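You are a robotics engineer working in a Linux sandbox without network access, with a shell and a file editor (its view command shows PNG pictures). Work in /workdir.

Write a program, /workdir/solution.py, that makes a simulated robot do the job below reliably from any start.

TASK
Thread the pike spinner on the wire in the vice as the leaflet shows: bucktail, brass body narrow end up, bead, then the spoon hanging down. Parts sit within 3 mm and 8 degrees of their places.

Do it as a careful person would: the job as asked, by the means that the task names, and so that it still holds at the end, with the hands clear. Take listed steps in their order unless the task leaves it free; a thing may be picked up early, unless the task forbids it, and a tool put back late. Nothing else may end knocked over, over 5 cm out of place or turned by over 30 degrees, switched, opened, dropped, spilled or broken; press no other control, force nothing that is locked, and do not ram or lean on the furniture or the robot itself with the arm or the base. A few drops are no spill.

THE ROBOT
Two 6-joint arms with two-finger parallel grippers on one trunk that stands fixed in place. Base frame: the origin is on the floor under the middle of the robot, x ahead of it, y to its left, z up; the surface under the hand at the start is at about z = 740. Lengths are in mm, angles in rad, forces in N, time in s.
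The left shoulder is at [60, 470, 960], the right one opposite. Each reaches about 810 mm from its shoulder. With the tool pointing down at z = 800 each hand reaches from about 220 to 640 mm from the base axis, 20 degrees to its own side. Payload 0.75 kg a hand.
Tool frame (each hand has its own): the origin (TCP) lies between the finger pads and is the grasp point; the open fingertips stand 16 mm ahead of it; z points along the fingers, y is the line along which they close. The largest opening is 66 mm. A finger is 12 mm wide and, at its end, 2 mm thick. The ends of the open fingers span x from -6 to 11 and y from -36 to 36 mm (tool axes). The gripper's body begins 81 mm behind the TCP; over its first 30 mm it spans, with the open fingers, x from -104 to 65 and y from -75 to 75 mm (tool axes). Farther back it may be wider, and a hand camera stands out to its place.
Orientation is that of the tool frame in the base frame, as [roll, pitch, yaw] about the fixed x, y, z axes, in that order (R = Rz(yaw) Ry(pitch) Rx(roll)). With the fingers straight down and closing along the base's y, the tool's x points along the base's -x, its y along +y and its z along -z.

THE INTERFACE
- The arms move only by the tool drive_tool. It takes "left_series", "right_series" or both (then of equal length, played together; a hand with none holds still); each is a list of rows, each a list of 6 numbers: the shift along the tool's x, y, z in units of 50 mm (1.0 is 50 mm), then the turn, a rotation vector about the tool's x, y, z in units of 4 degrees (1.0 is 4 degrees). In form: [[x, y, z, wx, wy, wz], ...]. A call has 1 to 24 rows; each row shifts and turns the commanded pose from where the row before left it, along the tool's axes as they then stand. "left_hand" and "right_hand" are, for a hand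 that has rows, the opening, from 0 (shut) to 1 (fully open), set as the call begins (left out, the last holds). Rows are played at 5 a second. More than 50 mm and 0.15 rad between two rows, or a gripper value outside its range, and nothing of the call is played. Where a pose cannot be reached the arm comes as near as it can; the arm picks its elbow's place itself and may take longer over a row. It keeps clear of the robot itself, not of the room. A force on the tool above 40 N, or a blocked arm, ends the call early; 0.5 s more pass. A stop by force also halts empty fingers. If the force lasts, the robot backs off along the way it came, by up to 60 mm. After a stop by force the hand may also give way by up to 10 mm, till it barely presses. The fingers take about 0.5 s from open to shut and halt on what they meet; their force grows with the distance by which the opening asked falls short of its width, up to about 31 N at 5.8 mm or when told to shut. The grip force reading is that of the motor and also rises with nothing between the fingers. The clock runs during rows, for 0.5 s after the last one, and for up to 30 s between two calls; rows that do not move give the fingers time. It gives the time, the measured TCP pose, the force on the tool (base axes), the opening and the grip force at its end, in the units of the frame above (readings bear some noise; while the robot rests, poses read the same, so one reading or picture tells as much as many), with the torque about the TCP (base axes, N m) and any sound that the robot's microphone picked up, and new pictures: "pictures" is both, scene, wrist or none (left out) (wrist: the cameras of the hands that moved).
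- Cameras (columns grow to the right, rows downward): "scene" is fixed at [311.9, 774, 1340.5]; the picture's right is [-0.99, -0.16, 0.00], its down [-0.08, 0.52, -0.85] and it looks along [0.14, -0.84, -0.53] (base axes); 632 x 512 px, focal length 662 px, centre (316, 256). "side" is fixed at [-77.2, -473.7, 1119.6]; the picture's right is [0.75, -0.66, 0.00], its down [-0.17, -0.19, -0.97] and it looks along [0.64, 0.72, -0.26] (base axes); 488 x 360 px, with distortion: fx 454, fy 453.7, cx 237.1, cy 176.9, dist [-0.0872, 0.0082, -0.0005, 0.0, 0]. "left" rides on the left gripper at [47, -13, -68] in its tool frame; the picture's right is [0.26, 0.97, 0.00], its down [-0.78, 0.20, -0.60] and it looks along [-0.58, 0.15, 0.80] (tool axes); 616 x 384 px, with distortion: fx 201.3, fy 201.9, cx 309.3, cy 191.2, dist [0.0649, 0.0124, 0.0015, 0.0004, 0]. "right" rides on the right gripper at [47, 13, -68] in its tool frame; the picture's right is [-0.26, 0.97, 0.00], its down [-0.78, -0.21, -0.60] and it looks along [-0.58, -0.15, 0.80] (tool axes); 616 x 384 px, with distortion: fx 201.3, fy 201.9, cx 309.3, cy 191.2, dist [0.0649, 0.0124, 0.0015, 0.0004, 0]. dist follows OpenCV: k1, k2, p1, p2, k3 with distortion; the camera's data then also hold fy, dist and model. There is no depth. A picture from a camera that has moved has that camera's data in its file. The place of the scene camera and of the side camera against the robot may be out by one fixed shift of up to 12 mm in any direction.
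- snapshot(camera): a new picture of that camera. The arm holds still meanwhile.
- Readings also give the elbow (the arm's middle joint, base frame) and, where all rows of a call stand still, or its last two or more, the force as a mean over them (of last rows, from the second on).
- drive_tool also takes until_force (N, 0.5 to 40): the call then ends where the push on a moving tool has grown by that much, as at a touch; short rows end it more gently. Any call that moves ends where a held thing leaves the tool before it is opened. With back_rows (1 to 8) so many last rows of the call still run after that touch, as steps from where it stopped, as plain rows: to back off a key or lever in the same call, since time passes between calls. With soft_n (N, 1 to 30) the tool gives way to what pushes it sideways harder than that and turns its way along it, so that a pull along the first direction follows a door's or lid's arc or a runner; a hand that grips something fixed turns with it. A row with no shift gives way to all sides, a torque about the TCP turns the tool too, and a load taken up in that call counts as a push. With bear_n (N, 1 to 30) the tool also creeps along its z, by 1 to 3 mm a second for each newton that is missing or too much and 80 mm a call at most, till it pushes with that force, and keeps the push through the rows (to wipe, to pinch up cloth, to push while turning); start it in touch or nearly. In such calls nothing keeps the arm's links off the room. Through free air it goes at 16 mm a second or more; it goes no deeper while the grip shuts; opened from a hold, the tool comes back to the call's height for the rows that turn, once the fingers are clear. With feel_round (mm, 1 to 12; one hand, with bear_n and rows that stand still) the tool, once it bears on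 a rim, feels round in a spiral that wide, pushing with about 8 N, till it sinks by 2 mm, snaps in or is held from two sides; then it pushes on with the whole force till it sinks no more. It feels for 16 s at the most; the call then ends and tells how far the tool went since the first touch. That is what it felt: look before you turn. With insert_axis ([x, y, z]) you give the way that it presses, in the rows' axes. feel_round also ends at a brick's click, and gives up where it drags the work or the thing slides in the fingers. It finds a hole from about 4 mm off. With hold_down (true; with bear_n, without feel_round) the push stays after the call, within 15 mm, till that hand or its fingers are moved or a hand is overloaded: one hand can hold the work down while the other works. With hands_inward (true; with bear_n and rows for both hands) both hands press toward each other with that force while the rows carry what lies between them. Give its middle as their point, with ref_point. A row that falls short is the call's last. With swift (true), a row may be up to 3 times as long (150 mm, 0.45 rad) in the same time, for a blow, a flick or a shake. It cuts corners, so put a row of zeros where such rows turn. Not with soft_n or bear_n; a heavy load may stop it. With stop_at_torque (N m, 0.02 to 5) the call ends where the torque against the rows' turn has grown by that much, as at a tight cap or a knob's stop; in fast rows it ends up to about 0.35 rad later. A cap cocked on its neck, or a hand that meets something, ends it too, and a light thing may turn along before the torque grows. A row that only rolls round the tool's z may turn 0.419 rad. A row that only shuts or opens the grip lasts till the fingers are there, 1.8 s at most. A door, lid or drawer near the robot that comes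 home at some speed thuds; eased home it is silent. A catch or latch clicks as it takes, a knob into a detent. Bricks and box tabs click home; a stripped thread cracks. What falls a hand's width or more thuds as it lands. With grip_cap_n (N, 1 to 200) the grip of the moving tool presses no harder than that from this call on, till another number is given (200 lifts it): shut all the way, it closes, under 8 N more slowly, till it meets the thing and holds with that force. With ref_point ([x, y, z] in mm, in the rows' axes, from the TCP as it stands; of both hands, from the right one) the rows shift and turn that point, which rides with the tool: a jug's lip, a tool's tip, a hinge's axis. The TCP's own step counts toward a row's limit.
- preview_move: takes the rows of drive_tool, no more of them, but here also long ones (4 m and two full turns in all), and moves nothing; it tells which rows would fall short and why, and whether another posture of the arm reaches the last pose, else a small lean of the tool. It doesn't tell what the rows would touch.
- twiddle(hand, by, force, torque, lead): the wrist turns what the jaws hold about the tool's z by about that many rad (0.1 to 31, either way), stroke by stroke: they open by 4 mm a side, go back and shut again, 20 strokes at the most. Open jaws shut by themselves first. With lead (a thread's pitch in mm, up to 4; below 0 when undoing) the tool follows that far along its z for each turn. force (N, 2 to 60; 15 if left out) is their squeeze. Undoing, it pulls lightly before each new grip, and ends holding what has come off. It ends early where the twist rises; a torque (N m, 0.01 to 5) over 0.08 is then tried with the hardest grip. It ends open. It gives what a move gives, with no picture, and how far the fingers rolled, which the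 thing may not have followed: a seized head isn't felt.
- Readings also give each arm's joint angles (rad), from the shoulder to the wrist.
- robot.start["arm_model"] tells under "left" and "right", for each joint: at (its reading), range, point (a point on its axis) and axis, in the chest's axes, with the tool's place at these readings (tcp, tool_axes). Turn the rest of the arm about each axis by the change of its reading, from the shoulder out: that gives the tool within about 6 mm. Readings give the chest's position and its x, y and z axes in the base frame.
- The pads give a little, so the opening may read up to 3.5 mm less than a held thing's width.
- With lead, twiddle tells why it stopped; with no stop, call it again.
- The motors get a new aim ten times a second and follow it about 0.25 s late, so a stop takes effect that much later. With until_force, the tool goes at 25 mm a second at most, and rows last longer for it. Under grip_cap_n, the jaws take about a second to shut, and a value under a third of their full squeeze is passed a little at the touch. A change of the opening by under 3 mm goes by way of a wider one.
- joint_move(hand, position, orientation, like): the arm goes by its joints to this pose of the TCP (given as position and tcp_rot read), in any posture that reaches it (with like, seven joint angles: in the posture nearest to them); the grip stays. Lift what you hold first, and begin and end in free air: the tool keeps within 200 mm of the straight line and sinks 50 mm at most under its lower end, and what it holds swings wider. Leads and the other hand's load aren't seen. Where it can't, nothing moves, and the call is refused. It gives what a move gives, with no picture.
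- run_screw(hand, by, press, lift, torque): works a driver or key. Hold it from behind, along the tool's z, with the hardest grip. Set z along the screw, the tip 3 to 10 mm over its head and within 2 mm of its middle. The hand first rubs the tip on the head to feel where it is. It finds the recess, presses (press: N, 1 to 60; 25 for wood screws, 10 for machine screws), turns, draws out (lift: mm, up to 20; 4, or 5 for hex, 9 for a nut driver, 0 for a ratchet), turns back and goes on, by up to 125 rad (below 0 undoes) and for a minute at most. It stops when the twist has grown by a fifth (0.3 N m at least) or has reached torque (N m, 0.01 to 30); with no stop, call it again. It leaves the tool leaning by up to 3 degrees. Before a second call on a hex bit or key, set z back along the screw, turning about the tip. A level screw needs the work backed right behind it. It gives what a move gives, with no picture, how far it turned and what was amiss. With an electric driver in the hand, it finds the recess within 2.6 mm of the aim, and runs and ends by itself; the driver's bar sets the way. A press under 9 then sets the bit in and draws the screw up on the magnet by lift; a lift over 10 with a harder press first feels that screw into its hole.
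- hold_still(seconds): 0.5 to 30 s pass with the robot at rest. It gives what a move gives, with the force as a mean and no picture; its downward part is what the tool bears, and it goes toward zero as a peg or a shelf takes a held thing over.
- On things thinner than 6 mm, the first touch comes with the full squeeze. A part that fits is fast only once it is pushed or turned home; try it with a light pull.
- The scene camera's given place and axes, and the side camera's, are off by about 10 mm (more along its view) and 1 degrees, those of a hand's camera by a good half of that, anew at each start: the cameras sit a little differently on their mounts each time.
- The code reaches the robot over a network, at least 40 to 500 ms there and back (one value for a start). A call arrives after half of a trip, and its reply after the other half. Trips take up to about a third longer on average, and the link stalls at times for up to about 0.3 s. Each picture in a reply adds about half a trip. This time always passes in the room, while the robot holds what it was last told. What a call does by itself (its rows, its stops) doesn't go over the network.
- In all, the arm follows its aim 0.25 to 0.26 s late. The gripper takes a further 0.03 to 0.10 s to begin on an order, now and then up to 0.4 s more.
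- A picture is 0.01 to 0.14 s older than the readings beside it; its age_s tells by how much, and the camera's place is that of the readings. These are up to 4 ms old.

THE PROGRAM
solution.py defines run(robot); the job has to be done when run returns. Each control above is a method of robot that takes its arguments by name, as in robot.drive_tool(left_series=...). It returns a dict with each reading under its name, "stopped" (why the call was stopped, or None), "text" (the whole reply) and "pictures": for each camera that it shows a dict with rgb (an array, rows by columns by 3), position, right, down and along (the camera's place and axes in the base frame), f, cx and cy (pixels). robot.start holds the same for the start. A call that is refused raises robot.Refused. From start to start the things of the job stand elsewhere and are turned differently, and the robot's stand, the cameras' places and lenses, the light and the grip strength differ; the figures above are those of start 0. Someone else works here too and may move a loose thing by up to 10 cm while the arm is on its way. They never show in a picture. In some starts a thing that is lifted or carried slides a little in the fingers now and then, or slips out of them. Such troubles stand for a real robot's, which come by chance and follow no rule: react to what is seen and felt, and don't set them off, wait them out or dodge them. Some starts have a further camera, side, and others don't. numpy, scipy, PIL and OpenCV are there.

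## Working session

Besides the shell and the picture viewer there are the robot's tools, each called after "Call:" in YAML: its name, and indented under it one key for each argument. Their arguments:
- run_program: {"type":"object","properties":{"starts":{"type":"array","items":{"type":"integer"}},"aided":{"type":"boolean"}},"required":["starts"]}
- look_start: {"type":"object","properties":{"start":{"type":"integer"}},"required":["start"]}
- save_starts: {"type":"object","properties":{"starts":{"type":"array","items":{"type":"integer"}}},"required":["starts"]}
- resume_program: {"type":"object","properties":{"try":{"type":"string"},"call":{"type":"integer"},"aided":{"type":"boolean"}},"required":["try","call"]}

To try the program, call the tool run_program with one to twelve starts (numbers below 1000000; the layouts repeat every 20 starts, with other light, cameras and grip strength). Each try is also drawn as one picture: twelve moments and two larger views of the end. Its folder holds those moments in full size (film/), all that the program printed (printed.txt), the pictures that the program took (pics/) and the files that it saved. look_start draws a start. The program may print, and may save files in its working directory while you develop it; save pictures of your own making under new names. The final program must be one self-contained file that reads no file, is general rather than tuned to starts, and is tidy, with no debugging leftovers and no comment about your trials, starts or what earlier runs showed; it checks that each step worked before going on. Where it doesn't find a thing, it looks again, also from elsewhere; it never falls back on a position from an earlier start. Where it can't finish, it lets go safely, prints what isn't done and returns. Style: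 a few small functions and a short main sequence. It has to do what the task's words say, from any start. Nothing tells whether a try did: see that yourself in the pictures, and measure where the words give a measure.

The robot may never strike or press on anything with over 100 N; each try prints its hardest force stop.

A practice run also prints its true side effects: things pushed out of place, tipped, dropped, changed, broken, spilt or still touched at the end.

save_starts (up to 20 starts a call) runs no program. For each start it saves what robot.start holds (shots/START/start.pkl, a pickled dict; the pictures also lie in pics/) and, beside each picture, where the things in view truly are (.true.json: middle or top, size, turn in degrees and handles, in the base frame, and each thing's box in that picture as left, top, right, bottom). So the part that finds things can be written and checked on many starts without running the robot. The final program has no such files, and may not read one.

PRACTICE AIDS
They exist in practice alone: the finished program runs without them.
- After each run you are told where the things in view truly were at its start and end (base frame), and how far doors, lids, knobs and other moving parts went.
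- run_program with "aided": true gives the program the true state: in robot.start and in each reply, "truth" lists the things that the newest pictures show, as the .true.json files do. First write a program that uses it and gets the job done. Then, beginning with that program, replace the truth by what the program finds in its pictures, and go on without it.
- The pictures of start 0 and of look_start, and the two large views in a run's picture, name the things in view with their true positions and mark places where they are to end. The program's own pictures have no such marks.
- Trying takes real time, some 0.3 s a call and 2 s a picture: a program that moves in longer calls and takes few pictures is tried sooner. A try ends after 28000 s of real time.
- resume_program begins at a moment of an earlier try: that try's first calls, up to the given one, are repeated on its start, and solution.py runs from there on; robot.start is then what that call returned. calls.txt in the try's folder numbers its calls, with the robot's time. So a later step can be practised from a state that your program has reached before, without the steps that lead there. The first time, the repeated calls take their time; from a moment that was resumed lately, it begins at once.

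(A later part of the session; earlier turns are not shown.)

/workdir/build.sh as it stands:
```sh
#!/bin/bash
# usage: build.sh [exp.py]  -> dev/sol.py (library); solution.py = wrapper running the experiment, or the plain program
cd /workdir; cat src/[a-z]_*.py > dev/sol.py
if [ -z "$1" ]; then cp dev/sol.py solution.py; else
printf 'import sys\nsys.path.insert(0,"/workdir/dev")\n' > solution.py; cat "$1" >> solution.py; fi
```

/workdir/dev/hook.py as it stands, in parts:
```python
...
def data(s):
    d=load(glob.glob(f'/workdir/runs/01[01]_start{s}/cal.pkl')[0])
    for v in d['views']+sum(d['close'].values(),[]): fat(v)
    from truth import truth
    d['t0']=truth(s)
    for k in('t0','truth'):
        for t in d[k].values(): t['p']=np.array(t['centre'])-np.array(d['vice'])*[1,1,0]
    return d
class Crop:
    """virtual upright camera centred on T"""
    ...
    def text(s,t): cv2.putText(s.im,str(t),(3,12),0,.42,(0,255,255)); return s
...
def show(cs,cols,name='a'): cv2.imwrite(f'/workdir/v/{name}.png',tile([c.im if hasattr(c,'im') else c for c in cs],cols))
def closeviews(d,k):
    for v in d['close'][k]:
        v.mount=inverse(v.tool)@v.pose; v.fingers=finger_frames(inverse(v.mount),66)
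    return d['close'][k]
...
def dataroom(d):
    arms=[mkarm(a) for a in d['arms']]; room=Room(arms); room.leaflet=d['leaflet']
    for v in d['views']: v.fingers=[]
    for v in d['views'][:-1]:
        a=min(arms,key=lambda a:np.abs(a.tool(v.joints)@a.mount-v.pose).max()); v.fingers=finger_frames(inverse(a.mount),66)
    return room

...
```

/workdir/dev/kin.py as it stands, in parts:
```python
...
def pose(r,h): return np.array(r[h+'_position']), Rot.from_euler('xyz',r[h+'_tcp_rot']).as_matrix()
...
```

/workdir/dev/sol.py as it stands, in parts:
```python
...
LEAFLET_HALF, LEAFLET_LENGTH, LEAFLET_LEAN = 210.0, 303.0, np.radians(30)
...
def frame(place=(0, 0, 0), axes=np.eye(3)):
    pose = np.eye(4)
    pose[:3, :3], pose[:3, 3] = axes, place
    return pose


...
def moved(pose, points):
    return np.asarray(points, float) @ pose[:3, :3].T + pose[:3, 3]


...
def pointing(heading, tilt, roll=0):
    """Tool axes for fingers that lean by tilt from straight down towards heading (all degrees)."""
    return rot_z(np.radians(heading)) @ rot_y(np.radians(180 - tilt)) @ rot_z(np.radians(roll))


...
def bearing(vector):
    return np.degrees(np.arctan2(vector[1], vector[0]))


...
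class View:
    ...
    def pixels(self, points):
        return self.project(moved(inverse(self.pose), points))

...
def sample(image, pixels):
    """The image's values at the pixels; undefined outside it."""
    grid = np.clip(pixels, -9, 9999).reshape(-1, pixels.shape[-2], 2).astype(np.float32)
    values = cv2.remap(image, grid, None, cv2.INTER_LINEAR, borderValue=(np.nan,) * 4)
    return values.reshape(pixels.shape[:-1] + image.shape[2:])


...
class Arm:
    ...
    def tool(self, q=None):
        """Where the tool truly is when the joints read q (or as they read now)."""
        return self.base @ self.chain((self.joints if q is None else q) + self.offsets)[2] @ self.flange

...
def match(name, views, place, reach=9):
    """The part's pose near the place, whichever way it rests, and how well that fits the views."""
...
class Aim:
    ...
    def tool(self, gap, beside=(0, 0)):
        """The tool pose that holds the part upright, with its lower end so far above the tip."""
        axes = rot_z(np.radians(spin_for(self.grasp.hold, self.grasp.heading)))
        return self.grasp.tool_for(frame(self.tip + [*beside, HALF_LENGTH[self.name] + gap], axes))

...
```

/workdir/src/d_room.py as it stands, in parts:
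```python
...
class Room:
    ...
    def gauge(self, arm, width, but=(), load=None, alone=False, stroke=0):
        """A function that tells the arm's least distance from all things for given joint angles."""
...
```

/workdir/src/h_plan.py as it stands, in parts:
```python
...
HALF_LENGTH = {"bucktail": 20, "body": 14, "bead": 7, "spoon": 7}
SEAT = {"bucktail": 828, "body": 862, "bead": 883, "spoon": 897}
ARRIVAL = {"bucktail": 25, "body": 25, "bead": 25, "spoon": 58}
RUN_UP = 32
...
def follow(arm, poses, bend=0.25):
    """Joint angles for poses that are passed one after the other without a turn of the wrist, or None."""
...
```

View /workdir/start0/pics/000_scene.png

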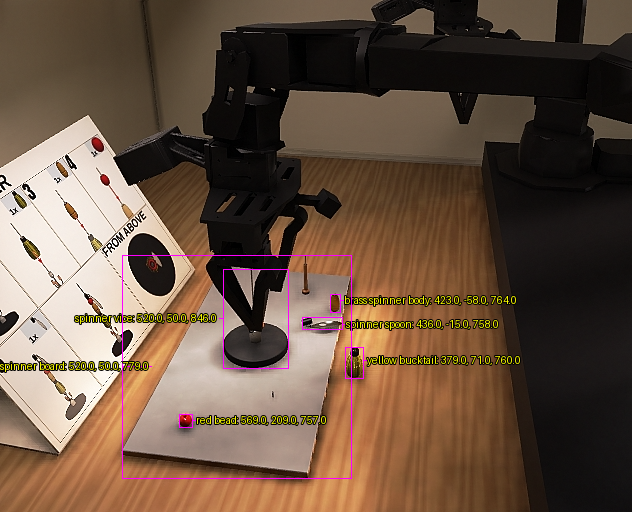

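```bash
cd /workdir && ls runs/024_start*/ && ls runs/024_start0/pics | head -100 && for s in 0 13 16 19; do echo == $s; cat runs/024_start$s/log.txt; done; ls dev v; cat shots/0/pics/*scene.true.json | head -c 3000
```

```text
runs/024_start0/:
calls.txt
ck_bead.pkl
ck_bead2.pkl
ck_body.pkl
ck_body2.pkl
ck_bucktail.pkl
ck_bucktail2.pkl
ck_spoon.pkl
film
film.png
log.txt
pics
printed.txt
solution.py

runs/024_start13/:
calls.txt
ck_bead.pkl
ck_body.pkl
ck_body2.pkl
ck_bucktail.pkl
ck_bucktail2.pkl
film
film.png
log.txt
pics
printed.txt
solution.py

runs/024_start16/:
calls.txt
ck_bead.pkl
ck_bead2.pkl
ck_body.pkl
ck_body2.pkl
ck_bucktail.pkl
ck_bucktail2.pkl
ck_spoon.pkl
ck_spoon2.pkl
film
film.png
log.txt
pics
printed.txt
solution.py

runs/024_start19/:
calls.txt
ck_bead.pkl
ck_bead2.pkl
ck_body.pkl
ck_body2.pkl
ck_bucktail.pkl
ck_bucktail2.pkl
ck_spoon.pkl
ck_spoon2.pkl
film
film.png
log.txt
pics
printed.txt
solution.py
000_left.json
000_left.png
000_right.json
000_right.png
000_scene.json
000_scene.png
000_side.json
000_side.png
011_left.json
011_left.png
014_left.json
014_left.png
018_left.json
018_left.png
022_left.json
022_left.png
026_left.json
026_left.png
032_right.json
032_right.png
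036_right.json
036_right.png
039_right.json
039_right.png
043_right.json
043_right.png
047_right.json
047_right.png
051_scene.json
051_scene.png
056_left.json
056_left.png
061_left.json
061_left.png
064_left.json
064_left.png
070_left.json
070_left.png
075_left.json
075_left.png
090_left.json
090_left.png
095_left.json
095_left.png
096_right.json
096_right.png
098_left.json
098_left.png
099_right.json
099_right.png
105_left.json
105_left.png
106_right.json
106_right.png
118_left.json
118_left.png
123_left.json
123_left.png
130_right.json
130_right.png
134_right.json
134_right.png
137_right.json
137_right.png
138_scene.json
138_scene.png
141_right.json
141_right.png
145_right.json
145_right.png
148_right.json
148_right.png
153_right.json
153_right.png
157_right.json
157_right.png
167_right.json
167_right.png
172_right.json
172_right.png
173_left.json
173_left.png
175_right.json
175_right.png
176_left.json
176_left.png
186_right.json
186_right.png
187_left.json
187_left.png
196_right.json
196_right.png
200_right.json
200_right.png
207_left.json
207_left.png
210_left.json
210_left.png
213_left.json
213_left.png
== 0
bucktail left 0.8435960591133004 [-139.63   21.    759.88] [-165.    0.  165.] hold [-0.71  0.    2.2 ] [-0.56  0.   -0.83]
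  width 20.1 hold [-2.2  -0.53  2.39]
checkpoint bucktail 67 122.7
    sight 76 tip [  0.05   0.45 947.47] mouth [ 2.23  0.2  12.95] hold [-0.66 -0.03  1.78] true [  1.   1. 979.]
    sight 79 tip [ -0.     0.47 947.48] mouth [ 0.11 -0.33  9.68] hold [-0.88  0.13  2.1 ] true [  0.  -1. 975.]
    sight 85 tip [ -0.05   0.53 948.97] mouth [ -0.57   0.07 -16.61] hold [-0.52 -0.05  1.56] true [  0.   0. 950.]
  lowered [ -0.18   0.23 831.31] [ -1.   0. 836.] [1.0, -0.1, 1.8]
checkpoint bucktail2 95 171.9
  released [ -1.   0. 832.] [  0.   0. 846.]
moved 0.2916666666666667
body right 0.8916666666666666 [-36.24 -76.32 762.94] [-107.    0.  107.] hold [0.97 0.   7.22] [-0.72  0.   -0.69]
  width 13.5 hold [0.29 0.27 7.74]
checkpoint body 134 245.3
    sight 143 tip [ -0.71  -0.99 940.01] mouth [-0.87 -1.59 18.86] hold [2.98 0.28 5.25] true [ -1.  -1. 974.]
    sight 146 tip [ -0.86  -1.69 939.  ] mouth [ 0.35  0.1  11.01] hold [3.43 0.07 5.36] true [ -1.   0. 967.]
    sight 156 tip [ -1.06  -2.2  940.52] mouth [  1.09  -0.51 -18.12] hold [ 3.55 -0.13  5.54] true [  0.   0. 938.]
  lowered [  0.73  -0.19 864.9 ] [  0.   0. 866.] [2.4, 2.0, 2.7]
checkpoint body2 164 294.9
  released [  0.   0. 866.] [  0.   0. 846.]
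bead left 0.9166666666666666 [ 49.35 158.86 758.02] [ 100.    0. -100.] hold [ 3.91 -0.   10.  ] [-0.79  0.   -0.62]
  width 14.1 hold [ 4.17  0.02 10.57]
checkpoint bead 193 350.4
    sight 202 tip [ -0.23   0.18 947.49] mouth [ 1.26 -1.2  10.42] hold [ 4.67  0.06 10.86] true [  1.  -2. 963.]
    sight 205 tip [ -0.08   0.12 947.98] mouth [ 0.39 -0.12 11.55] hold [ 4.82  0.06 10.64] true [  0.   0. 965.]
    sight 211 tip [ -0.35   0.62 948.44] mouth [  0.96   0.1  -18.35] hold [ 4.91  0.01 10.55] true [  0.   0. 935.]
  lowered [  0.26   0.22 885.5 ] [  0.   0. 890.] [2.0, -0.8, 2.0]
checkpoint bead2 217 390.3
  released [  0.   0. 887.] [  0.   0. 846.]
spoon right 0.8921078921078921 [-62.12 -61.07 757.92] [ 13. 107.  13.] hold [ 4.7   0.   10.44] [-0.93  0.    0.37]
  width 8.4 hold [ 5.14  0.56 10.45]
checkpoint spoon 248 446.3
    sight 260 tip [  9.73  -2.17 940.  ] mouth [-6.38  0.53 22.48] hold [ 4.15 -0.79 11.79] true [  7.   4. 954.]
spoon TROUBLE the wire is not to be seen from the side
== 13
bucktail right 0.9186327888687235 [-55.51 -71.39 770.05] [ 82.   0. -82.] hold [-1.3  -0.    2.64] [-0.64  0.   -0.77]
  width 20.2 hold [-1.08 -0.49  2.81]
checkpoint bucktail 64 123.6
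    sight 73 tip [  0.12  -0.23 939.02] mouth [ 0.32 -1.29 20.  ] hold [-0.86  0.06  1.07] true [ -1.  -2. 979.]
    sight 76 tip [  0.22   0.06 939.  ] mouth [ 1.85  2.64 10.53] hold [-3.12  0.24  2.89] true [  1.   2. 970.]
    sight 82 tip [ -0.21  -0.12 940.52] mouth [ -0.07  -0.19 -18.93] hold [-2.53  0.47  2.49] true [  0.  -1. 941.]
  lowered [ -0.19   0.29 833.2 ] [  0.  -1. 832.] [-0.9, 0.1, 5.2]
checkpoint bucktail2 92 175.6
  released [  0.  -1. 832.] [  0.   0. 846.]
body left 0.8166666666666665 [-28.47 216.93 754.14] [ 152.    0. -152.] hold [0.76 0.   7.54] [-0.79  0.   -0.62]
  width 13.4 hold [-0.58 -2.56 10.3 ]
checkpoint body 124 239.2
    sight 133 tip [ -2.3    1.27 944.97] mouth [-0.41 -3.6  18.37] hold [0.56 0.08 8.42] true [ -1.  -4. 975.]
    sight 136 tip [ -2.25   0.52 945.49] mouth [0.38 0.86 7.52] hold [0.4  0.13 8.71] true [  0.   0. 964.]
    sight 142 tip [ -2.42   1.12 944.98] mouth [  0.01   0.75 -16.11] hold [ 0.72 -0.05  8.25] true [  0.   0. 940.]
  lowered [  0.5   -0.74 865.4 ] [  0.   0. 866.] [1.4, -0.9, 4.8]
checkpoint body2 150 287.5
  released [  0.   0. 866.] [  0.   0. 846.]
bead left 0.8583333333333334 [-119.56   21.96  748.61] [-60.   0.  60.] hold [ 4.26 -0.   11.  ] [-0.79  0.   -0.62]
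  width 14.0 hold [ 3.68  1.15 12.96]
checkpoint bead 180 348.9
    sight 190 tip [ -2.08   0.94 945.48] mouth [ 0.75 -2.19 12.6 ] hold [ 6.39  0.09 13.84] true [  1.  -3. 962.]
    sight 193 tip [ -1.79   0.86 945.49] mouth [-0.64  1.09 10.21] hold [ 6.63  0.07 13.46] true [ -1.   1. 960.]
    sight 201 tip [ -1.52   0.72 944.99] mouth [ 0.45  0.2  10.81] hold [ 6.45  0.13 13.77] true [  0.   0. 960.]
    sight 209 tip [ -1.74   0.54 944.99] mouth [-0.16  0.19  9.95] hold [ 6.45  0.08 13.75] true [  0.   0. 959.]
    sight 216 tip [ -1.54   0.52 944.49] mouth [ 0.63  0.58 10.66] hold [ 6.4   0.14 13.83] true [  0.   0. 959.]
    sight 225 tip [ -1.97   0.74 944.99] mouth [ 0.6  -0.16  9.62] hold [ 6.49  0.12 13.69] true [  0.  -1. 959.]
    sight 233 tip [ -1.6    0.12 944.99] mouth [ 0.63  0.99 10.26] hold [ 6.42  0.1  13.77] true [  1.   0. 960.]
    sight 242 tip [ -1.86   0.19 944.99] mouth [ 1.13 -0.19 10.53] hold [ 6.4   0.09 13.84] true [  1.  -1. 960.]
    sight 249 tip [ -1.57   0.28 944.99] mouth [-1.25 -0.17 10.63] hold [ 6.48  0.09 13.72] true [ -1.  -1. 960.]
bead TROUBLE the bead does not go on the wire
== 16
bucktail left 0.8549632464613328 [-62.82 260.62 750.74] [88. 93. -9.] hold [-3.8   0.    7.76] [-1.    0.   -0.03]
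  width 20.5 hold [-3.56 -0.6   7.7 ]
checkpoint bucktail 67 122.2
    sight 76 tip [  1.5    1.26 939.51] mouth [ 1.38 -0.19 22.71] hold [-3.83  0.08  6.46] true [  1.   1. 985.]
    sight 79 tip [  1.86   1.07 939.5 ] mouth [ 0.02 -0.34  8.69] hold [-3.93  0.09  6.83] true [  0.   0. 971.]
    sight 85 tip [  2.62   0.18 941.01] mouth [  0.94  -0.59 -15.7 ] hold [-4.34  0.23  7.93] true [  1.  -1. 947.]
  lowered [  0.49  -0.71 831.94] [  1.  -1. 834.] [-5.0, 3.9, 2.7]
checkpoint bucktail2 95 173.6
  released [  1.  -1. 832.] [  0.   0. 846.]
body left 0.8666666666666667 [  6.95 116.02 763.8 ] [-150.    0.  150.] hold [ 1.21 -0.    6.94] [-0.64  0.   -0.77]
  width 13.6 hold [ 1.29 -0.8   7.35]
checkpoint body 124 226.6
    sight 133 tip [  2.23   0.41 942.5 ] mouth [-0.8   3.66 16.63] hold [2.37 0.18 6.15] true [ -1.   3. 973.]
    sight 136 tip [  2.09   0.44 943.  ] mouth [-1.11 -0.67 10.18] hold [2.4  0.1  6.17] true [ -1.  -1. 967.]
    sight 144 tip [  2.03   0.42 942.99] mouth [  0.02   1.09 -14.1 ] hold [2.59 0.04 5.93] true [  0.   1. 943.]
  lowered [  0.23   0.24 865.23] [  0.   1. 866.] [1.5, -0.1, 1.4]
checkpoint body2 152 272.4
  released [  0.   0. 866.] [  0.   0. 846.]
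bead right 0.8083333333333332 [  18.61 -218.67  748.31] [-148.    0.  148.] hold [ 4.62  0.   12.  ] [-0.79  0.   -0.62]
  width 14.1 hold [ 1.01  4.52 14.73]
checkpoint bead 185 333.0
    sight 195 tip [  1.28  -0.68 942.5 ] mouth [-1.31 -1.18 17.5 ] hold [ 1.8   0.   13.83] true [ -1.  -1. 967.]
    sight 198 tip [  1.55  -0.39 943.5 ] mouth [ 1.65  0.93 15.82] hold [ 1.7  -0.   14.03] true [  2.   1. 966.]
    sight 204 tip [  1.3   -0.7  943.48] mouth [  0.2   -0.71 -18.03] hold [ 1.87 -0.01 13.73] true [  0.  -1. 932.]
  lowered [  0.11  -0.44 886.7 ] [  0.  -1. 888.] [0.9, 1.1, 0.9]
checkpoint bead2 211 381.5
  released [  0.  -1. 887.] [  0.   0. 846.]
spoon right 0.8562741846323935 [-100.61 -128.55  758.34] [ 68.  57. 136.] hold [ 4.06  0.   12.04] [-0.72  0.   -0.69]
  width 8.6 hold [ 4.35 -0.81 12.32]
checkpoint spoon 239 438.9
    sight 252 tip [  2.12  -0.54 943.  ] mouth [-2.82 -2.77 16.54] hold [ 4.1  -0.09 13.03] true [ -8.  -5. 946.]
    sight 255 tip [  2.28  -0.48 943.  ] mouth [-0.42 -1.37  9.56] hold [ 4.2  -0.08 13.05] true [ -6.  -4. 939.]
    sight 261 tip [  1.46  -0.79 943.49] mouth [  0.9    0.32 -17.07] hold [ 4.06 -0.09 13.18] true [ -6.  -2. 912.]
  lowered [ -0.58  -0.27 899.11] [ -7.  -3. 880.] [2.1, 1.1, 2.2]
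checkpoint spoon2 266 488.6
  released [ -5.  -2. 880.] [  0.   0. 846.]
== 19
bucktail left 0.9195402298850576 [-104.7     3.15  769.64] [ 175.    0. -175.] hold [-2.74 -0.    4.29] [-0.85  0.   -0.53]
  width 20.1 hold [-3.23 -0.33  4.27]
checkpoint bucktail 64 114.9
    sight 74 tip [  0.75  -0.49 943.  ] mouth [ 1.45  2.5  17.95] hold [-2.02 -0.07  1.94] true [  1.   2. 980.]
    sight 77 tip [  0.82  -0.59 943.5 ] mouth [0.45 1.7  9.17] hold [-2.04 -0.05  1.98] true [  0.   1. 972.]
    sight 83 tip [  0.87  -0.29 942.99] mouth [ -0.17   0.61 -15.82] hold [-2.1   0.06  2.11] true [ -1.   1. 946.]
  lowered [ -0.01   0.04 831.88] [  0.   1. 832.] [-3.5, 1.1, 1.8]
checkpoint bucktail2 93 166.0
  released [  1.   1. 832.] [  0.   0. 846.]
body left 0.8583333333333334 [ -67.74 -208.38  763.82] [-159.    0.  159.] hold [0.05 0.   5.54] [-0.79  0.   -0.62]
  width 13.1 hold [0.31 0.37 5.15]
checkpoint body 122 218.5
    sight 133 tip [  1.05  -0.99 942.  ] mouth [ 0.61  1.92 17.41] hold [ 0.98 -0.13  4.68] true [  0.   2. 972.]
    sight 136 tip [  0.96  -0.43 942.5 ] mouth [1.03 1.72 7.87] hold [1.23 0.03 4.55] true [  0.   1. 963.]
    sight 144 tip [  0.7    0.04 942.49] mouth [ -0.58  -0.44 -17.02] hold [ 1.23 -0.12  4.39] true [ -1.   1. 938.]
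  lowered [  0.15  -0.55 866.64] [ -1.   0. 866.] [1.1, -1.8, 2.9]
checkpoint body2 152 269.6
  released [ -1.   1. 866.] [  0.   0. 846.]
bead left 0.9249999999999999 [ 73.12 168.02 757.08] [-49.   0.  49.] hold [ 4.26  0.   11.  ] [-0.79  0.   -0.62]
  width 14.2 hold [ 4.15 -0.95 10.99]
checkpoint bead 179 316.5
    sight 188 tip [  0.48   0.28 943.  ] mouth [-1.64  2.85 12.2 ] hold [4.96 0.01 9.67] true [ -2.   3. 961.]
    sight 191 tip [  0.59   0.26 942.5 ] mouth [ 0.82  0.63 10.53] hold [ 4.85 -0.01  9.86] true [  0.   1. 959.]
    sight 199 tip [  0.41   0.72 942.99] mouth [  0.4    1.46 -16.62] hold [ 6.   -0.03  8.15] true [  0.   0. 932.]
  lowered [  0.72  -0.53 887.57] [  1.  -1. 887.] [-0.7, 2.1, 5.1]
checkpoint bead2 205 359.8
  released [  0.   1. 887.] [  0.   0. 846.]
spoon left 0.8539961013645224 [-137.02 -154.27  747.62] [  96.   63. -162.] hold [ 4.21  0.   10.92] [-0.79  0.   -0.62]
  width 8.5 hold [ 3.82  0.33 11.52]
checkpoint spoon 232 413.0
    sight 245 tip [  1.19  -0.21 941.51] mouth [ 1.1   0.86 16.73] hold [ 5.07 -0.02 11.51] true [ -1.   9. 945.]
    sight 248 tip [  1.07  -0.03 942.98] mouth [0.96 0.06 8.68] hold [ 5.1  -0.47 11.29] true [ -1.   7. 937.]
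    sight 254 tip [  0.91   0.22 943.  ] mouth [  0.16   0.19 -16.75] hold [ 5.3  -0.13 11.24] true [ -2.   7. 912.]
  lowered [  0.48  -0.29 900.47] [ -2.   8. 881.] [1.4, -0.8, 2.6]
checkpoint spoon2 259 467.4
  released [ -2.   4. 880.] [  0.   0. 846.]
dev:
__pycache__
bf.py
cal.pkl
cal4.py
cam.py
crops.py
em.py
ex.py
ff.pkl
ff.py
hook.py
kin.py
ld.py
m.py
par.sh
plot.py
poses_bead.pkl
poses_body.pkl
poses_bucktail.pkl
poses_spoon.pkl
shapefit.py
sol.py
t1.py
t10.py
t11.py
t2.py
t3.py
t4.py
t5.py
t6.py
t7.py
t8.py
t9.py
truth.py
x1.py
x2.py
x3.py
x4.py
z.py

v:
a.png
b.png
scene0.png
scene1.png
side0.png
side1.png
{"time_s": 0.0, "things": [{"name": "yellow bucktail", "centre": [379.0, 71.0, 760.0], "size": [22.0, 21.0, 40.0], "yaw": -82.0, "tilt": 0, "foot_top_z": [740.0, 780.0], "box": [345, 347, 363, 378]}, {"name": "brass spinner body", "centre": [423.0, -58.0, 764.0], "size": [15.0, 14.0, 28.0], "yaw": 108.0, "tilt": 0, "foot_top_z": [750.0, 778.0], "box": [330, 294, 340, 312]}, {"name": "red bead", "centre": [569.0, 209.0, 757.0], "size": [16.0, 15.0, 14.0], "yaw": 145.0, "tilt": 0, "foot_top_z": [750.0, 764.0], "box": [179, 414, 192, 427]}, {"name": "spinner spoon", "centre": [436.0, -15.0, 758.0], "size": [23.0, 26.0, 55.0], "yaw": 155.0, "tilt": 107, "foot_top_z": [737.0, 780.0], "box": [302, 317, 342, 329]}, {"name": "spinner vice", "centre": [520.0, 50.0, 846.0], "size": [90.0, 90.0, 192.0], "yaw": -90.0, "tilt": 0, "foot_top_z": [750.0, 942.0], "box": [223, 269, 288, 368]}, {"name": "spinner board", "centre": [520.0, 50.0, 779.0], "size": [420.0, 220.0, 78.0], "yaw": -90.0, "tilt": 0, "foot_top_z": [740.0, 818.0], "box": [122, 255, 351, 478]}]}
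```

```bash
cd /workdir && ./build.sh dev/x2.py && cat > dev/t12.py <<'E'
from hook import *
best=[]
for s in (0,4,9,12):
    d=data(s); L=d['leaflet']; up=np.array([np.sin(LEAFLET_LEAN),0,np.cos(LEAFLET_LEAN)])
    a,b=np.meshgrid(np.arange(210,-210,-.6),np.arange(303,0,-.6))
    P=moved(L,a[...,None]*[0,1,0]+b[...,None]*up)
    v=d['views'][-1]
    best.append(np.nan_to_num(sample(v.rgb,v.pixels(P)))[...,::-1].astype(np.uint8))
show(best,2)
E
cd dev && rm -f ../v/a.png && python t12.py; cat z.py | head -30; ls ../runs/024_start0/pics | tail -22
```

```text
import cv2,numpy as np
def zoom(im,x0,y0,x1,y1,s,gamma=1,grid=10):
    o=cv2.resize(np.ascontiguousarray(im[y0:y1,x0:x1]),None,fx=s,fy=s,interpolation=cv2.INTER_CUBIC)
    o=(255*(o/255.)**gamma).astype(np.uint8)
    if grid:
        for x in range(-(-x0//grid)*grid,x1,grid):
            X=int((x-x0+.5)*s); cv2.line(o,(X,0),(X,8),(0,255,0)); cv2.putText(o,str(x),(X-10,20),0,.35,(0,255,0))
        for y in range(-(-y0//grid)*grid,y1,grid):
            Y=int((y-y0+.5)*s); cv2.line(o,(0,Y),(8,Y),(0,255,0)); cv2.putText(o,str(y),(10,Y+4),0,.35,(0,255,0))
        for x in range(-(-x0//grid)*grid,x1,grid):
            for y in range(-(-y0//grid)*grid,y1,grid): o[int((y-y0+.5)*s),int((x-x0+.5)*s)]=(0,255,0)
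    return o
def tile(ims,cols):
    H=max(i.shape[0] for i in ims);W=max(i.shape[1] for i in ims)
    ims=[cv2.copyMakeBorder(i,0,H-i.shape[0],0,W-i.shape[1],0) for i in ims]
    while len(ims)%cols: ims.append(np.zeros_like(ims[0]))
    return np.vstack([np.hstack(ims[i:i+cols]) for i in range(0,len(ims),cols)])
265_right.json
265_right.png
268_right.json
268_right.png
271_right.json
271_right.png
276_right.json
276_right.png
281_right.json
281_right.png
293_right.json
293_right.png
295_right.json
295_right.png
299_right.json
299_right.png
300_left.json
300_left.png
302_right.json
302_right.png
303_left.json
303_left.png
```

View /workdir/v/a.png

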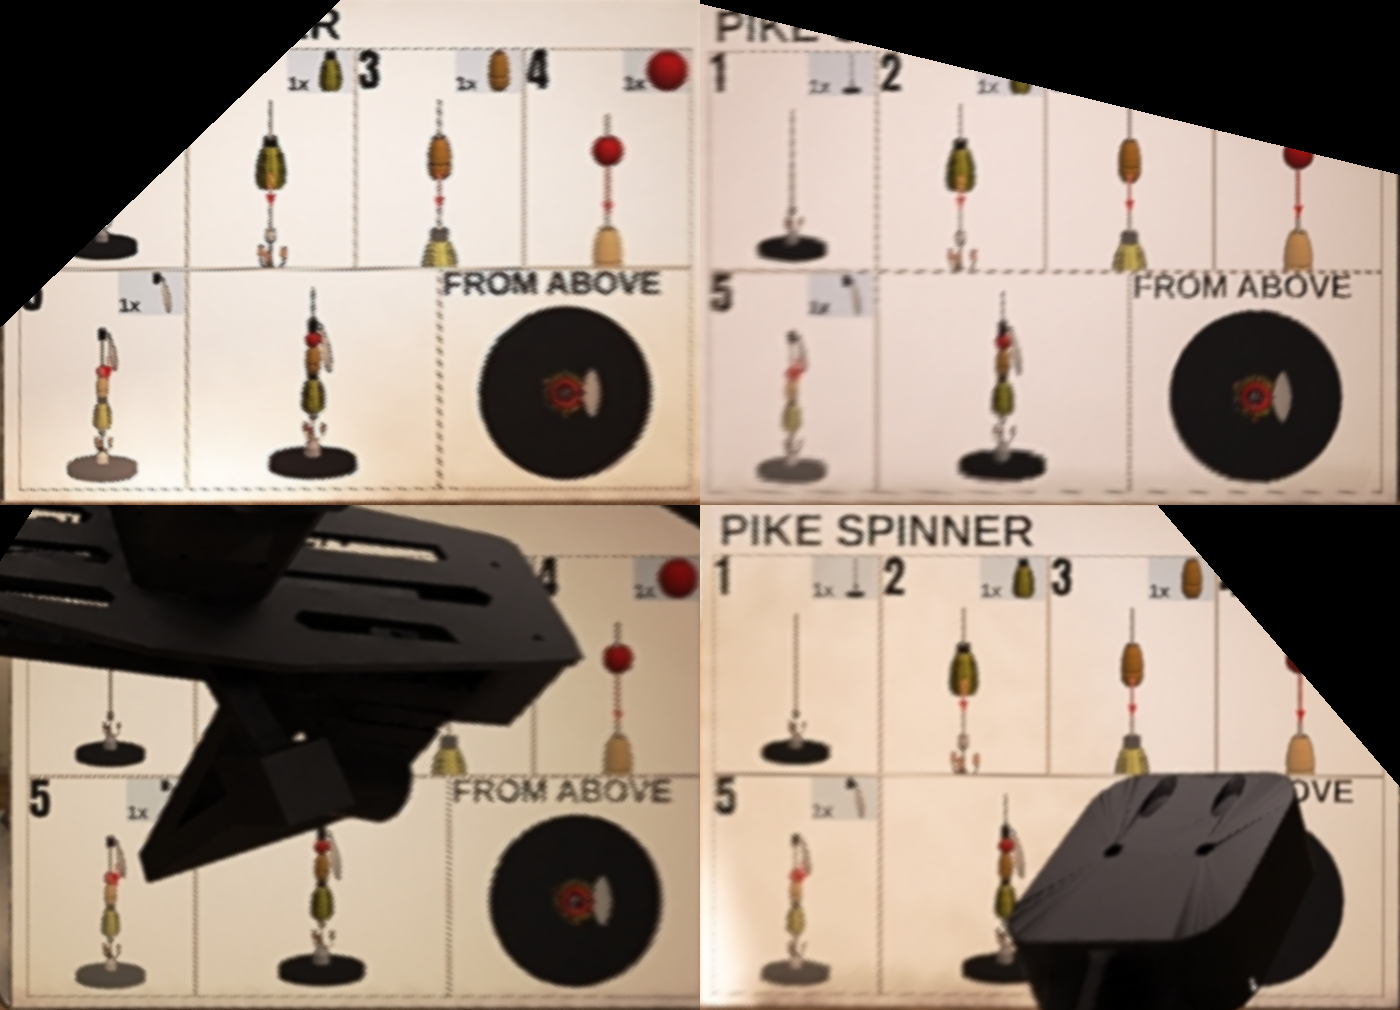

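```bash
cd /workdir && cat > dev/t13.py <<'E'
from hook import *
import sys
ims=[cv2.imread(f'/workdir/runs/024_start0/pics/{n}.png') for n in ('293_right','295_right','299_right','300_left','302_right','303_left')]
show([cv2.resize(i[:, 108:508],None,fx=1.2,fy=1.2,interpolation=cv2.INTER_CUBIC) for i in ims],3)
E
cd dev && rm -f ../v/a.png && python t13.py
```

```text
(no output)
```

View /workdir/v/a.png

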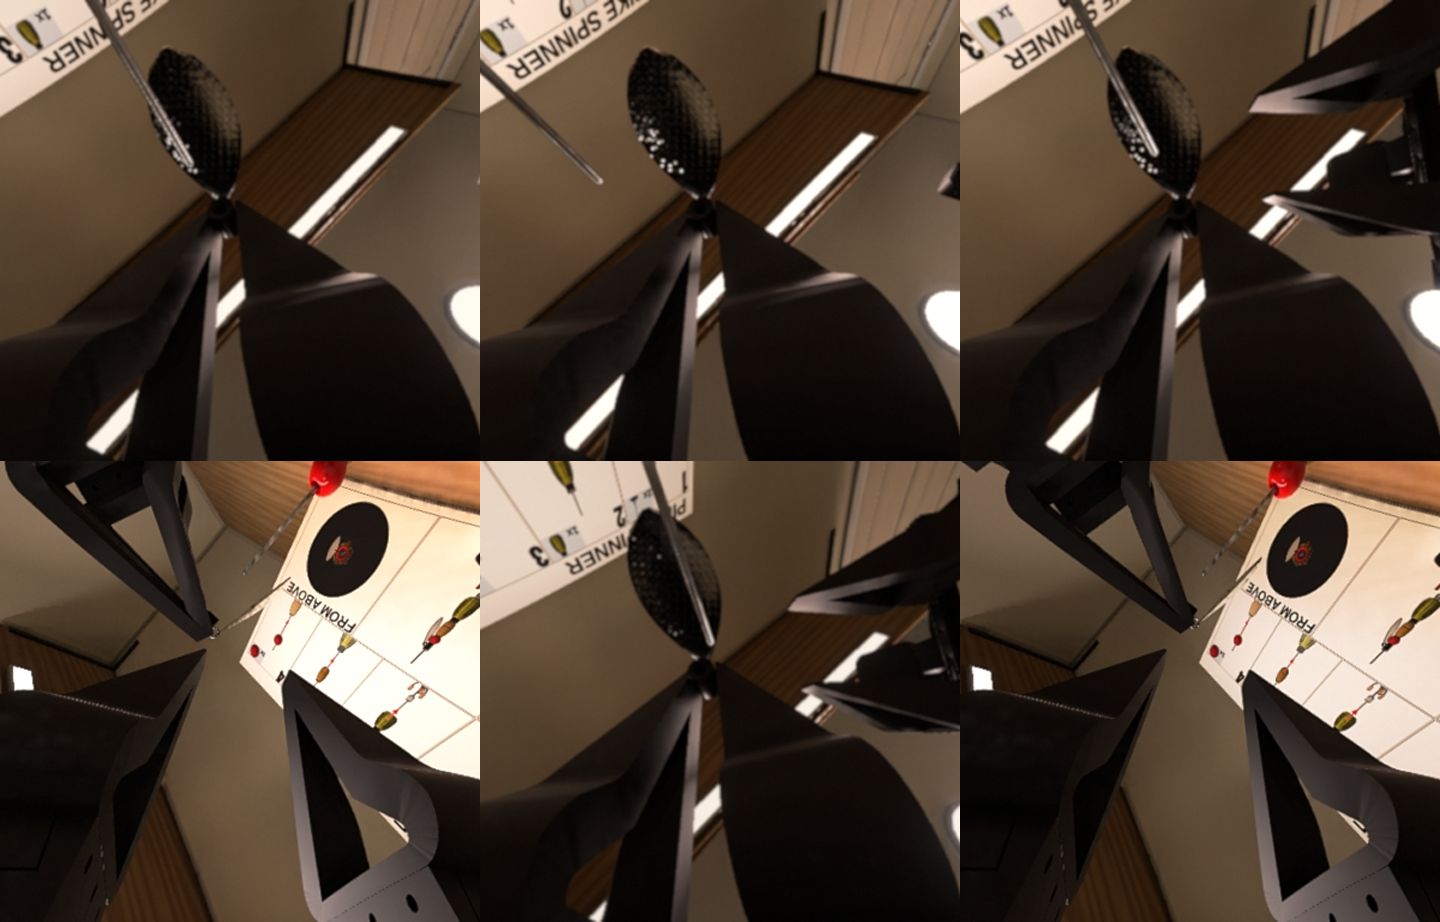

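```bash
cd /workdir && cat > dev/t14.py <<'E'
from hook import *
cs=[]
for s in (18,13,16,0,4,9):
    d=data(s); t=d['truth']['bead']; print(s,t['p'],t['tilt'],t['yaw'],t['size'],len(d['close']['bead']))
    V=closeviews(d,'bead'); pose,q=match('bead',V,t['p'])
    for v in V[:4]: cs.append(Crop(v,pose[:3,3],.1,(220,220)).text(s))
    for v in V[len(V):4]: pass
show(cs,6)
E
cd dev && rm -f ../v/a.png && python t14.py; grep -n "" ../runs/024_start0/calls.txt | sed -n '240,250p' | cut -c1-150
```

```text
18 [-22. 233. 748.] 97 -161.0 [16.0, 15.0, 14.0] 3
13 [-118.   23.  747.] 0 -11.0 [16.0, 15.0, 14.0] 3
16 [  19. -218.  747.] 0 -11.0 [16.0, 15.0, 14.0] 3
0 [ 49. 159. 757.] 0 145.0 [16.0, 15.0, 14.0] 3
4 [ -63. -203.  757.] 0 59.0 [16.0, 15.0, 14.0] 3
9 [-119. -119.  747.] 0 80.0 [16.0, 15.0, 14.0] 3
240:240 434.5 s drive_tool
241:241 435.7 s drive_tool
242:242 436.6 s drive_tool
243:243 438.2 s drive_tool
244:244 439.5 s drive_tool
245:245 441.1 s drive_tool
246:246 443.0 s drive_tool
247:247 444.4 s drive_tool
248:248 446.3 s drive_tool
249:249 452.0 s drive_tool
250:250 453.1 s drive_tool
```

View /workdir/v/a.png

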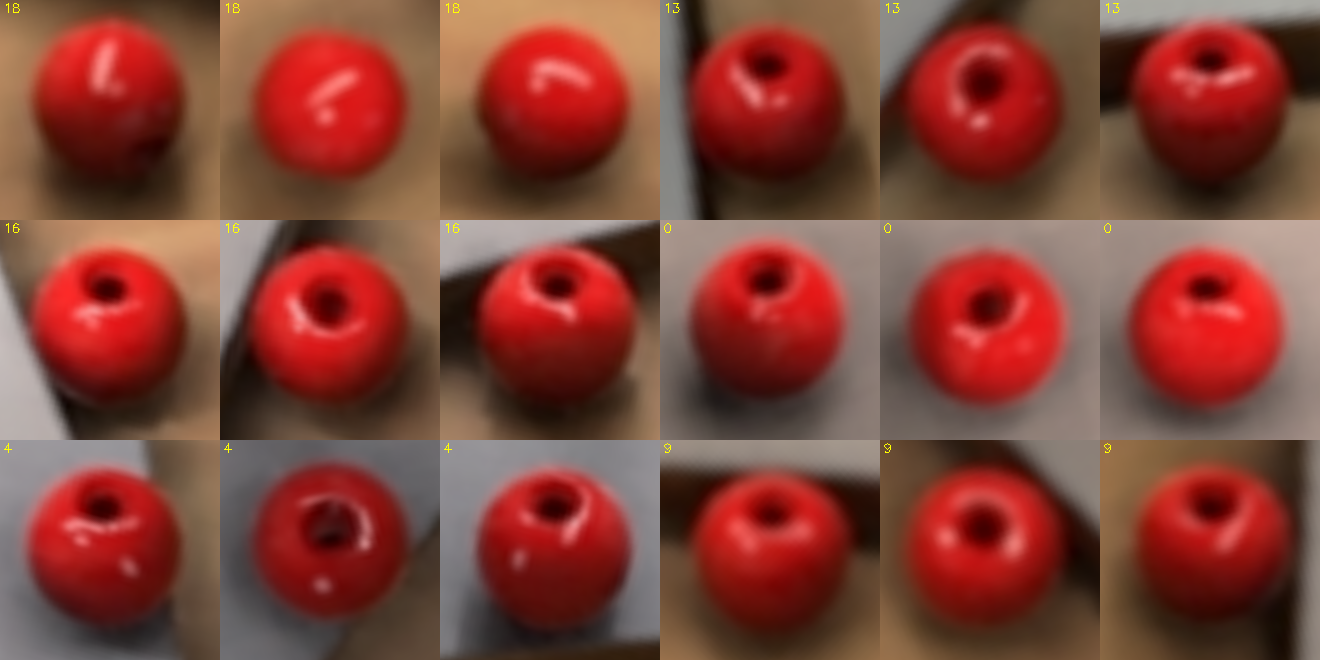

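```bash
cd /workdir && ls runs/024_start13/pics | grep png | tr '\n' ' ' | tail -c 520; cat > dev/t13.py <<'E'
from hook import *
import sys
L=sorted(glob.glob('/workdir/runs/024_start13/pics/*.png'))
L=[f for f in L if int(f.split('/')[-1][:3])>=195][:8]
o=[]
for f in L:
    i=cv2.imread(f); r=(i[...,2].astype(float)+10)/(i[...,1]+10.)*(i[...,2]>60); r[:,:200]=0; r[:,420:]=0; r[:90]=0
    y,x=np.unravel_index(cv2.blur(r,(15,15)).argmax(),r.shape)
    c=cv2.resize(i[max(0,y-35):y+35,x-35:x+35],None,fx=5,fy=5,interpolation=cv2.INTER_CUBIC); c=(255*(c/255)**.7).astype(np.uint8); cv2.putText(c,f.split('/')[-1],(3,12),0,.45,(0,255,255)); o.append(c)
show(o,4)
E
cd dev && rm -f ../v/a.png && python t13.py
```

```text
120_right.png 127_left.png 130_left.png 134_left.png 139_left.png 143_left.png 157_left.png 161_left.png 162_right.png 165_left.png 166_right.png 171_left.png 172_right.png 181_left.png 186_left.png 190_left.png 194_left.png 197_left.png 202_left.png 206_left.png 220_left.png 225_left.png 226_right.png 228_left.png 229_right.png 236_left.png 238_right.png 245_left.png 246_right.png 253_left.png 254_right.png 262_left.png 263_right.png 271_left.png 272_right.png 280_left.png 281_right.png 288_left.png 289_right.png 
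```

View /workdir/v/a.png

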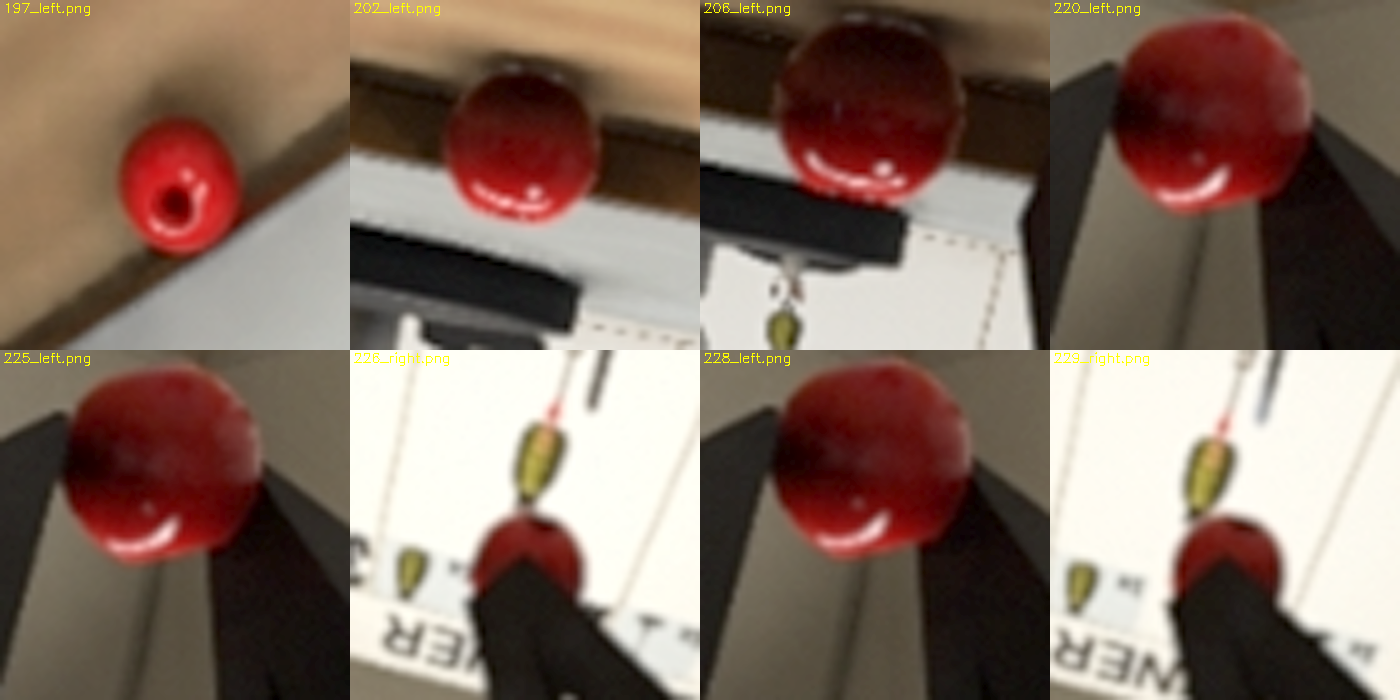

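```bash
cd /workdir && sed -i 's/SEAT = {"bucktail": 828, "body": 862, "bead": 883, "spoon": 897}/SEAT = {"bucktail": 832, "body": 866, "bead": 887, "spoon": 901}/' src/h_plan.py && ./build.sh dev/x2.py && cat > dev/t15.py <<'E'
from hook import *
seen=set()
for s in range(20):
    d=data(s); room=dataroom(d); key=tuple(d['vice'][:2])
    print(s,key,'leaflet',room.leaflet[:2,3],round(bearing(room.leaflet[:3,0])), 'shoulder',moved(room.arms[0].base,room.arms[0].shoulder)[:2])
    if key in seen: continue
    seen.add(key)
    for arm in room.arms:
        cl=room.gauge(arm,30,but=['stack'],alone=True)
        for tilt,roll in ((40,0),(55,0),(70,0),(85,0),(55,180),(85,180)):
            row=''
            for h in range(-170,171,10):
                ax=pointing(h,tilt,roll); tool=frame(np.array([0,0,903])-ax@[3.2,0,11],ax)
                p=follow(arm,[tool,tool@frame([0,0,-RUN_UP])],bend=0.1)
                row+=('|' if h in(-90,0,90) else '')+('.' if p is None else 'c' if min(cl(p[0]),cl(p[1]))<8 else 'o' if abs(p[:,4]).min()<.25 else '#' )
            print('   ',arm.side[0],tilt,'%3d'%roll,row)
E
cd dev && python t15.py
```

```text
0 (520.0, 50.0) leaflet [169.  10.] -4 shoulder [-462.34  415.9 ]
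    l 40   0 ......##|#########|###......|.........
    l 55   0 ......##|####o.o##|####.....|.........
    l 70   0 ......##|#########|####.....|.........
    l 85   0 ......##|#########|###......|.........
    l 55 180 ......##|####o.o##|####.....|.........
    l 85 180 ......##|#####.###|###......|.........
    r 40   0 ........|.........|..######.|.........
    r 55   0 ........|.........|.########|#........
    r 70   0 ........|.........|####ooo##|#........
    r 85   0 ........|.........|.########|#........
    r 55 180 ........|.........|.####o###|#........
    r 85 180 ........|.........|.####.ccc|c........
1 (520.0, 150.0) leaflet [167.5  -3. ] 10 shoulder [-467.81  317.58]
    l 40   0 .....###|#########|######...|.........
    l 55   0 .....###|#####oo##|######...|.........
    l 70   0 .....###|#########|######...|.........
    l 85   0 ......##|#########|#####....|.........
    l 55 180 .....###|#####oo##|######...|.........
    l 85 180 ......##|#####..##|######...|.........
    r 40   0 ........|.........|.........|.........
    r 55   0 ........|.........|.....##..|.........
    r 70   0 ........|.........|...##..#.|.........
    r 85   0 ........|.........|...#####.|.........
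    r 55 180 ........|.........|....#.#..|.........
    r 85 180 ........|.........|...###cc.|.........
2 (520.0, 50.0) leaflet [155.5  23. ] -1 shoulder [-465.7   418.26]
3 (520.0, -50.0) leaflet [157.   7.] 2 shoulder [-458.69  513.52]
    l 40   0 ........|#########|.........|.........
    l 55   0 .......#|####oo###|#........|.........
    l 70   0 .......#|#########|#........|.........
    l 85   0 .......#|#########|#........|.........
    l 55 180 .......#|####oo###|#........|.........
    l 85 180 ........|####.####|#........|.........
    r 40   0 ........|.......##|#########|###......
    r 55   0 ........|......###|###o.o###|###......
    r 70   0 ........|......###|#########|###......
    r 85   0 ........|.......##|#########|###......
    r 55 180 ........|......###|####.o###|###......
    r 85 180 ........|.......##|####..ccc|c##......
4 (520.0, 50.0) leaflet [149.5 -10. ] -4 shoulder [-457.37  421.78]
5 (520.0, -50.0) leaflet [157. -13.] -5 shoulder [-450.35  522.35]
6 (520.0, 150.0) leaflet [157.   3.] 6 shoulder [-455.71  320.93]
7 (520.0, 150.0) leaflet [154. -24.] -2 shoulder [-468.13  319.26]
8 (570.0, 100.0) leaflet [164.5  10. ] 10 shoulder [-511.48  369.07]
    l 40   0 .......#|#########|####.....|.........
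    l 55   0 .......#|#####.o##|####.....|.........
    l 70   0 .......#|#########|####.....|.........
    l 85   0 .......#|#########|####.....|.........
    l 55 180 .......#|#####.o##|####.....|.........
    l 85 180 .......#|#####..##|####.....|.........
    r 40   0 ........|.........|.........|.........
    r 55   0 ........|.........|....###..|.........
    r 70   0 ........|.........|...#o.o#.|.........
    r 85   0 ........|.........|...#####.|.........
    r 55 180 ........|.........|....#.#..|.........
    r 85 180 ........|.........|...##.cc.|.........
9 (520.0, 50.0) leaflet [179.5 -33. ] 5 shoulder [-449.49  418.54]
10 (520.0, 50.0) leaflet [185.5   6. ] 3 shoulder [-465.57  419.52]
11 (520.0, 150.0) leaflet [160.  13.] -2 shoulder [-457.12  317.69]
12 (520.0, -50.0) leaflet [154.   7.] 7 shoulder [-460.67  521.85]
13 (570.0, 0.0) leaflet [170.5   3. ] 10 shoulder [-507.14  467.52]
    l 40   0 ........|.########|#........|.........
    l 55   0 ........|####oo###|##.......|.........
    l 70   0 ........|#########|##.......|.........
    l 85   0 ........|#########|#........|.........
    l 55 180 ........|####oo###|#........|.........
    l 85 180 ........|#####.###|#........|.........
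    r 40   0 ........|.........|.########|.........
    r 55   0 ........|.........|####oo###|#........
    r 70   0 ........|........#|####o####|#........
    r 85   0 ........|.........|#########|#........
    r 55 180 ........|.........|####oo###|#........
    r 85 180 ........|.........|####.#ccc|c........
14 (520.0, 50.0) leaflet [172.  16.] -6 shoulder [-452.74  420.98]
15 (520.0, 50.0) leaflet [151.  23.] 2 shoulder [-460.42  418.9 ]
16 (570.0, 0.0) leaflet [179.5  23. ] 3 shoulder [-506.75  467.2 ]
17 (620.0, 50.0) leaflet [185.5  -3. ] 4 shoulder [-562.88  419.68]
    l 40   0 ........|..#######|.........|.........
    l 55   0 ........|.####o###|##.......|.........
    l 70   0 ........|.####oo##|##.......|.........
    l 85   0 ........|.########|##.......|.........
    l 55 180 ........|.####oo##|##.......|.........
    l 85 180 ........|.####.###|##.......|.........
    r 40   0 ........|.........|.........|.........
    r 55   0 ........|.........|....##...|.........
    r 70   0 ........|.........|..##..#..|.........
    r 85   0 ........|.........|..#####..|.........
    r 55 180 ........|.........|...#.#...|.........
    r 85 180 ........|.........|..##.#c..|.........
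18 (520.0, -50.0) leaflet [169.   0.] -4 shoulder [-449.52  515.89]
19 (520.0, 150.0) leaflet [161.5  13. ] 1 shoulder [-455.26  321.93]
```

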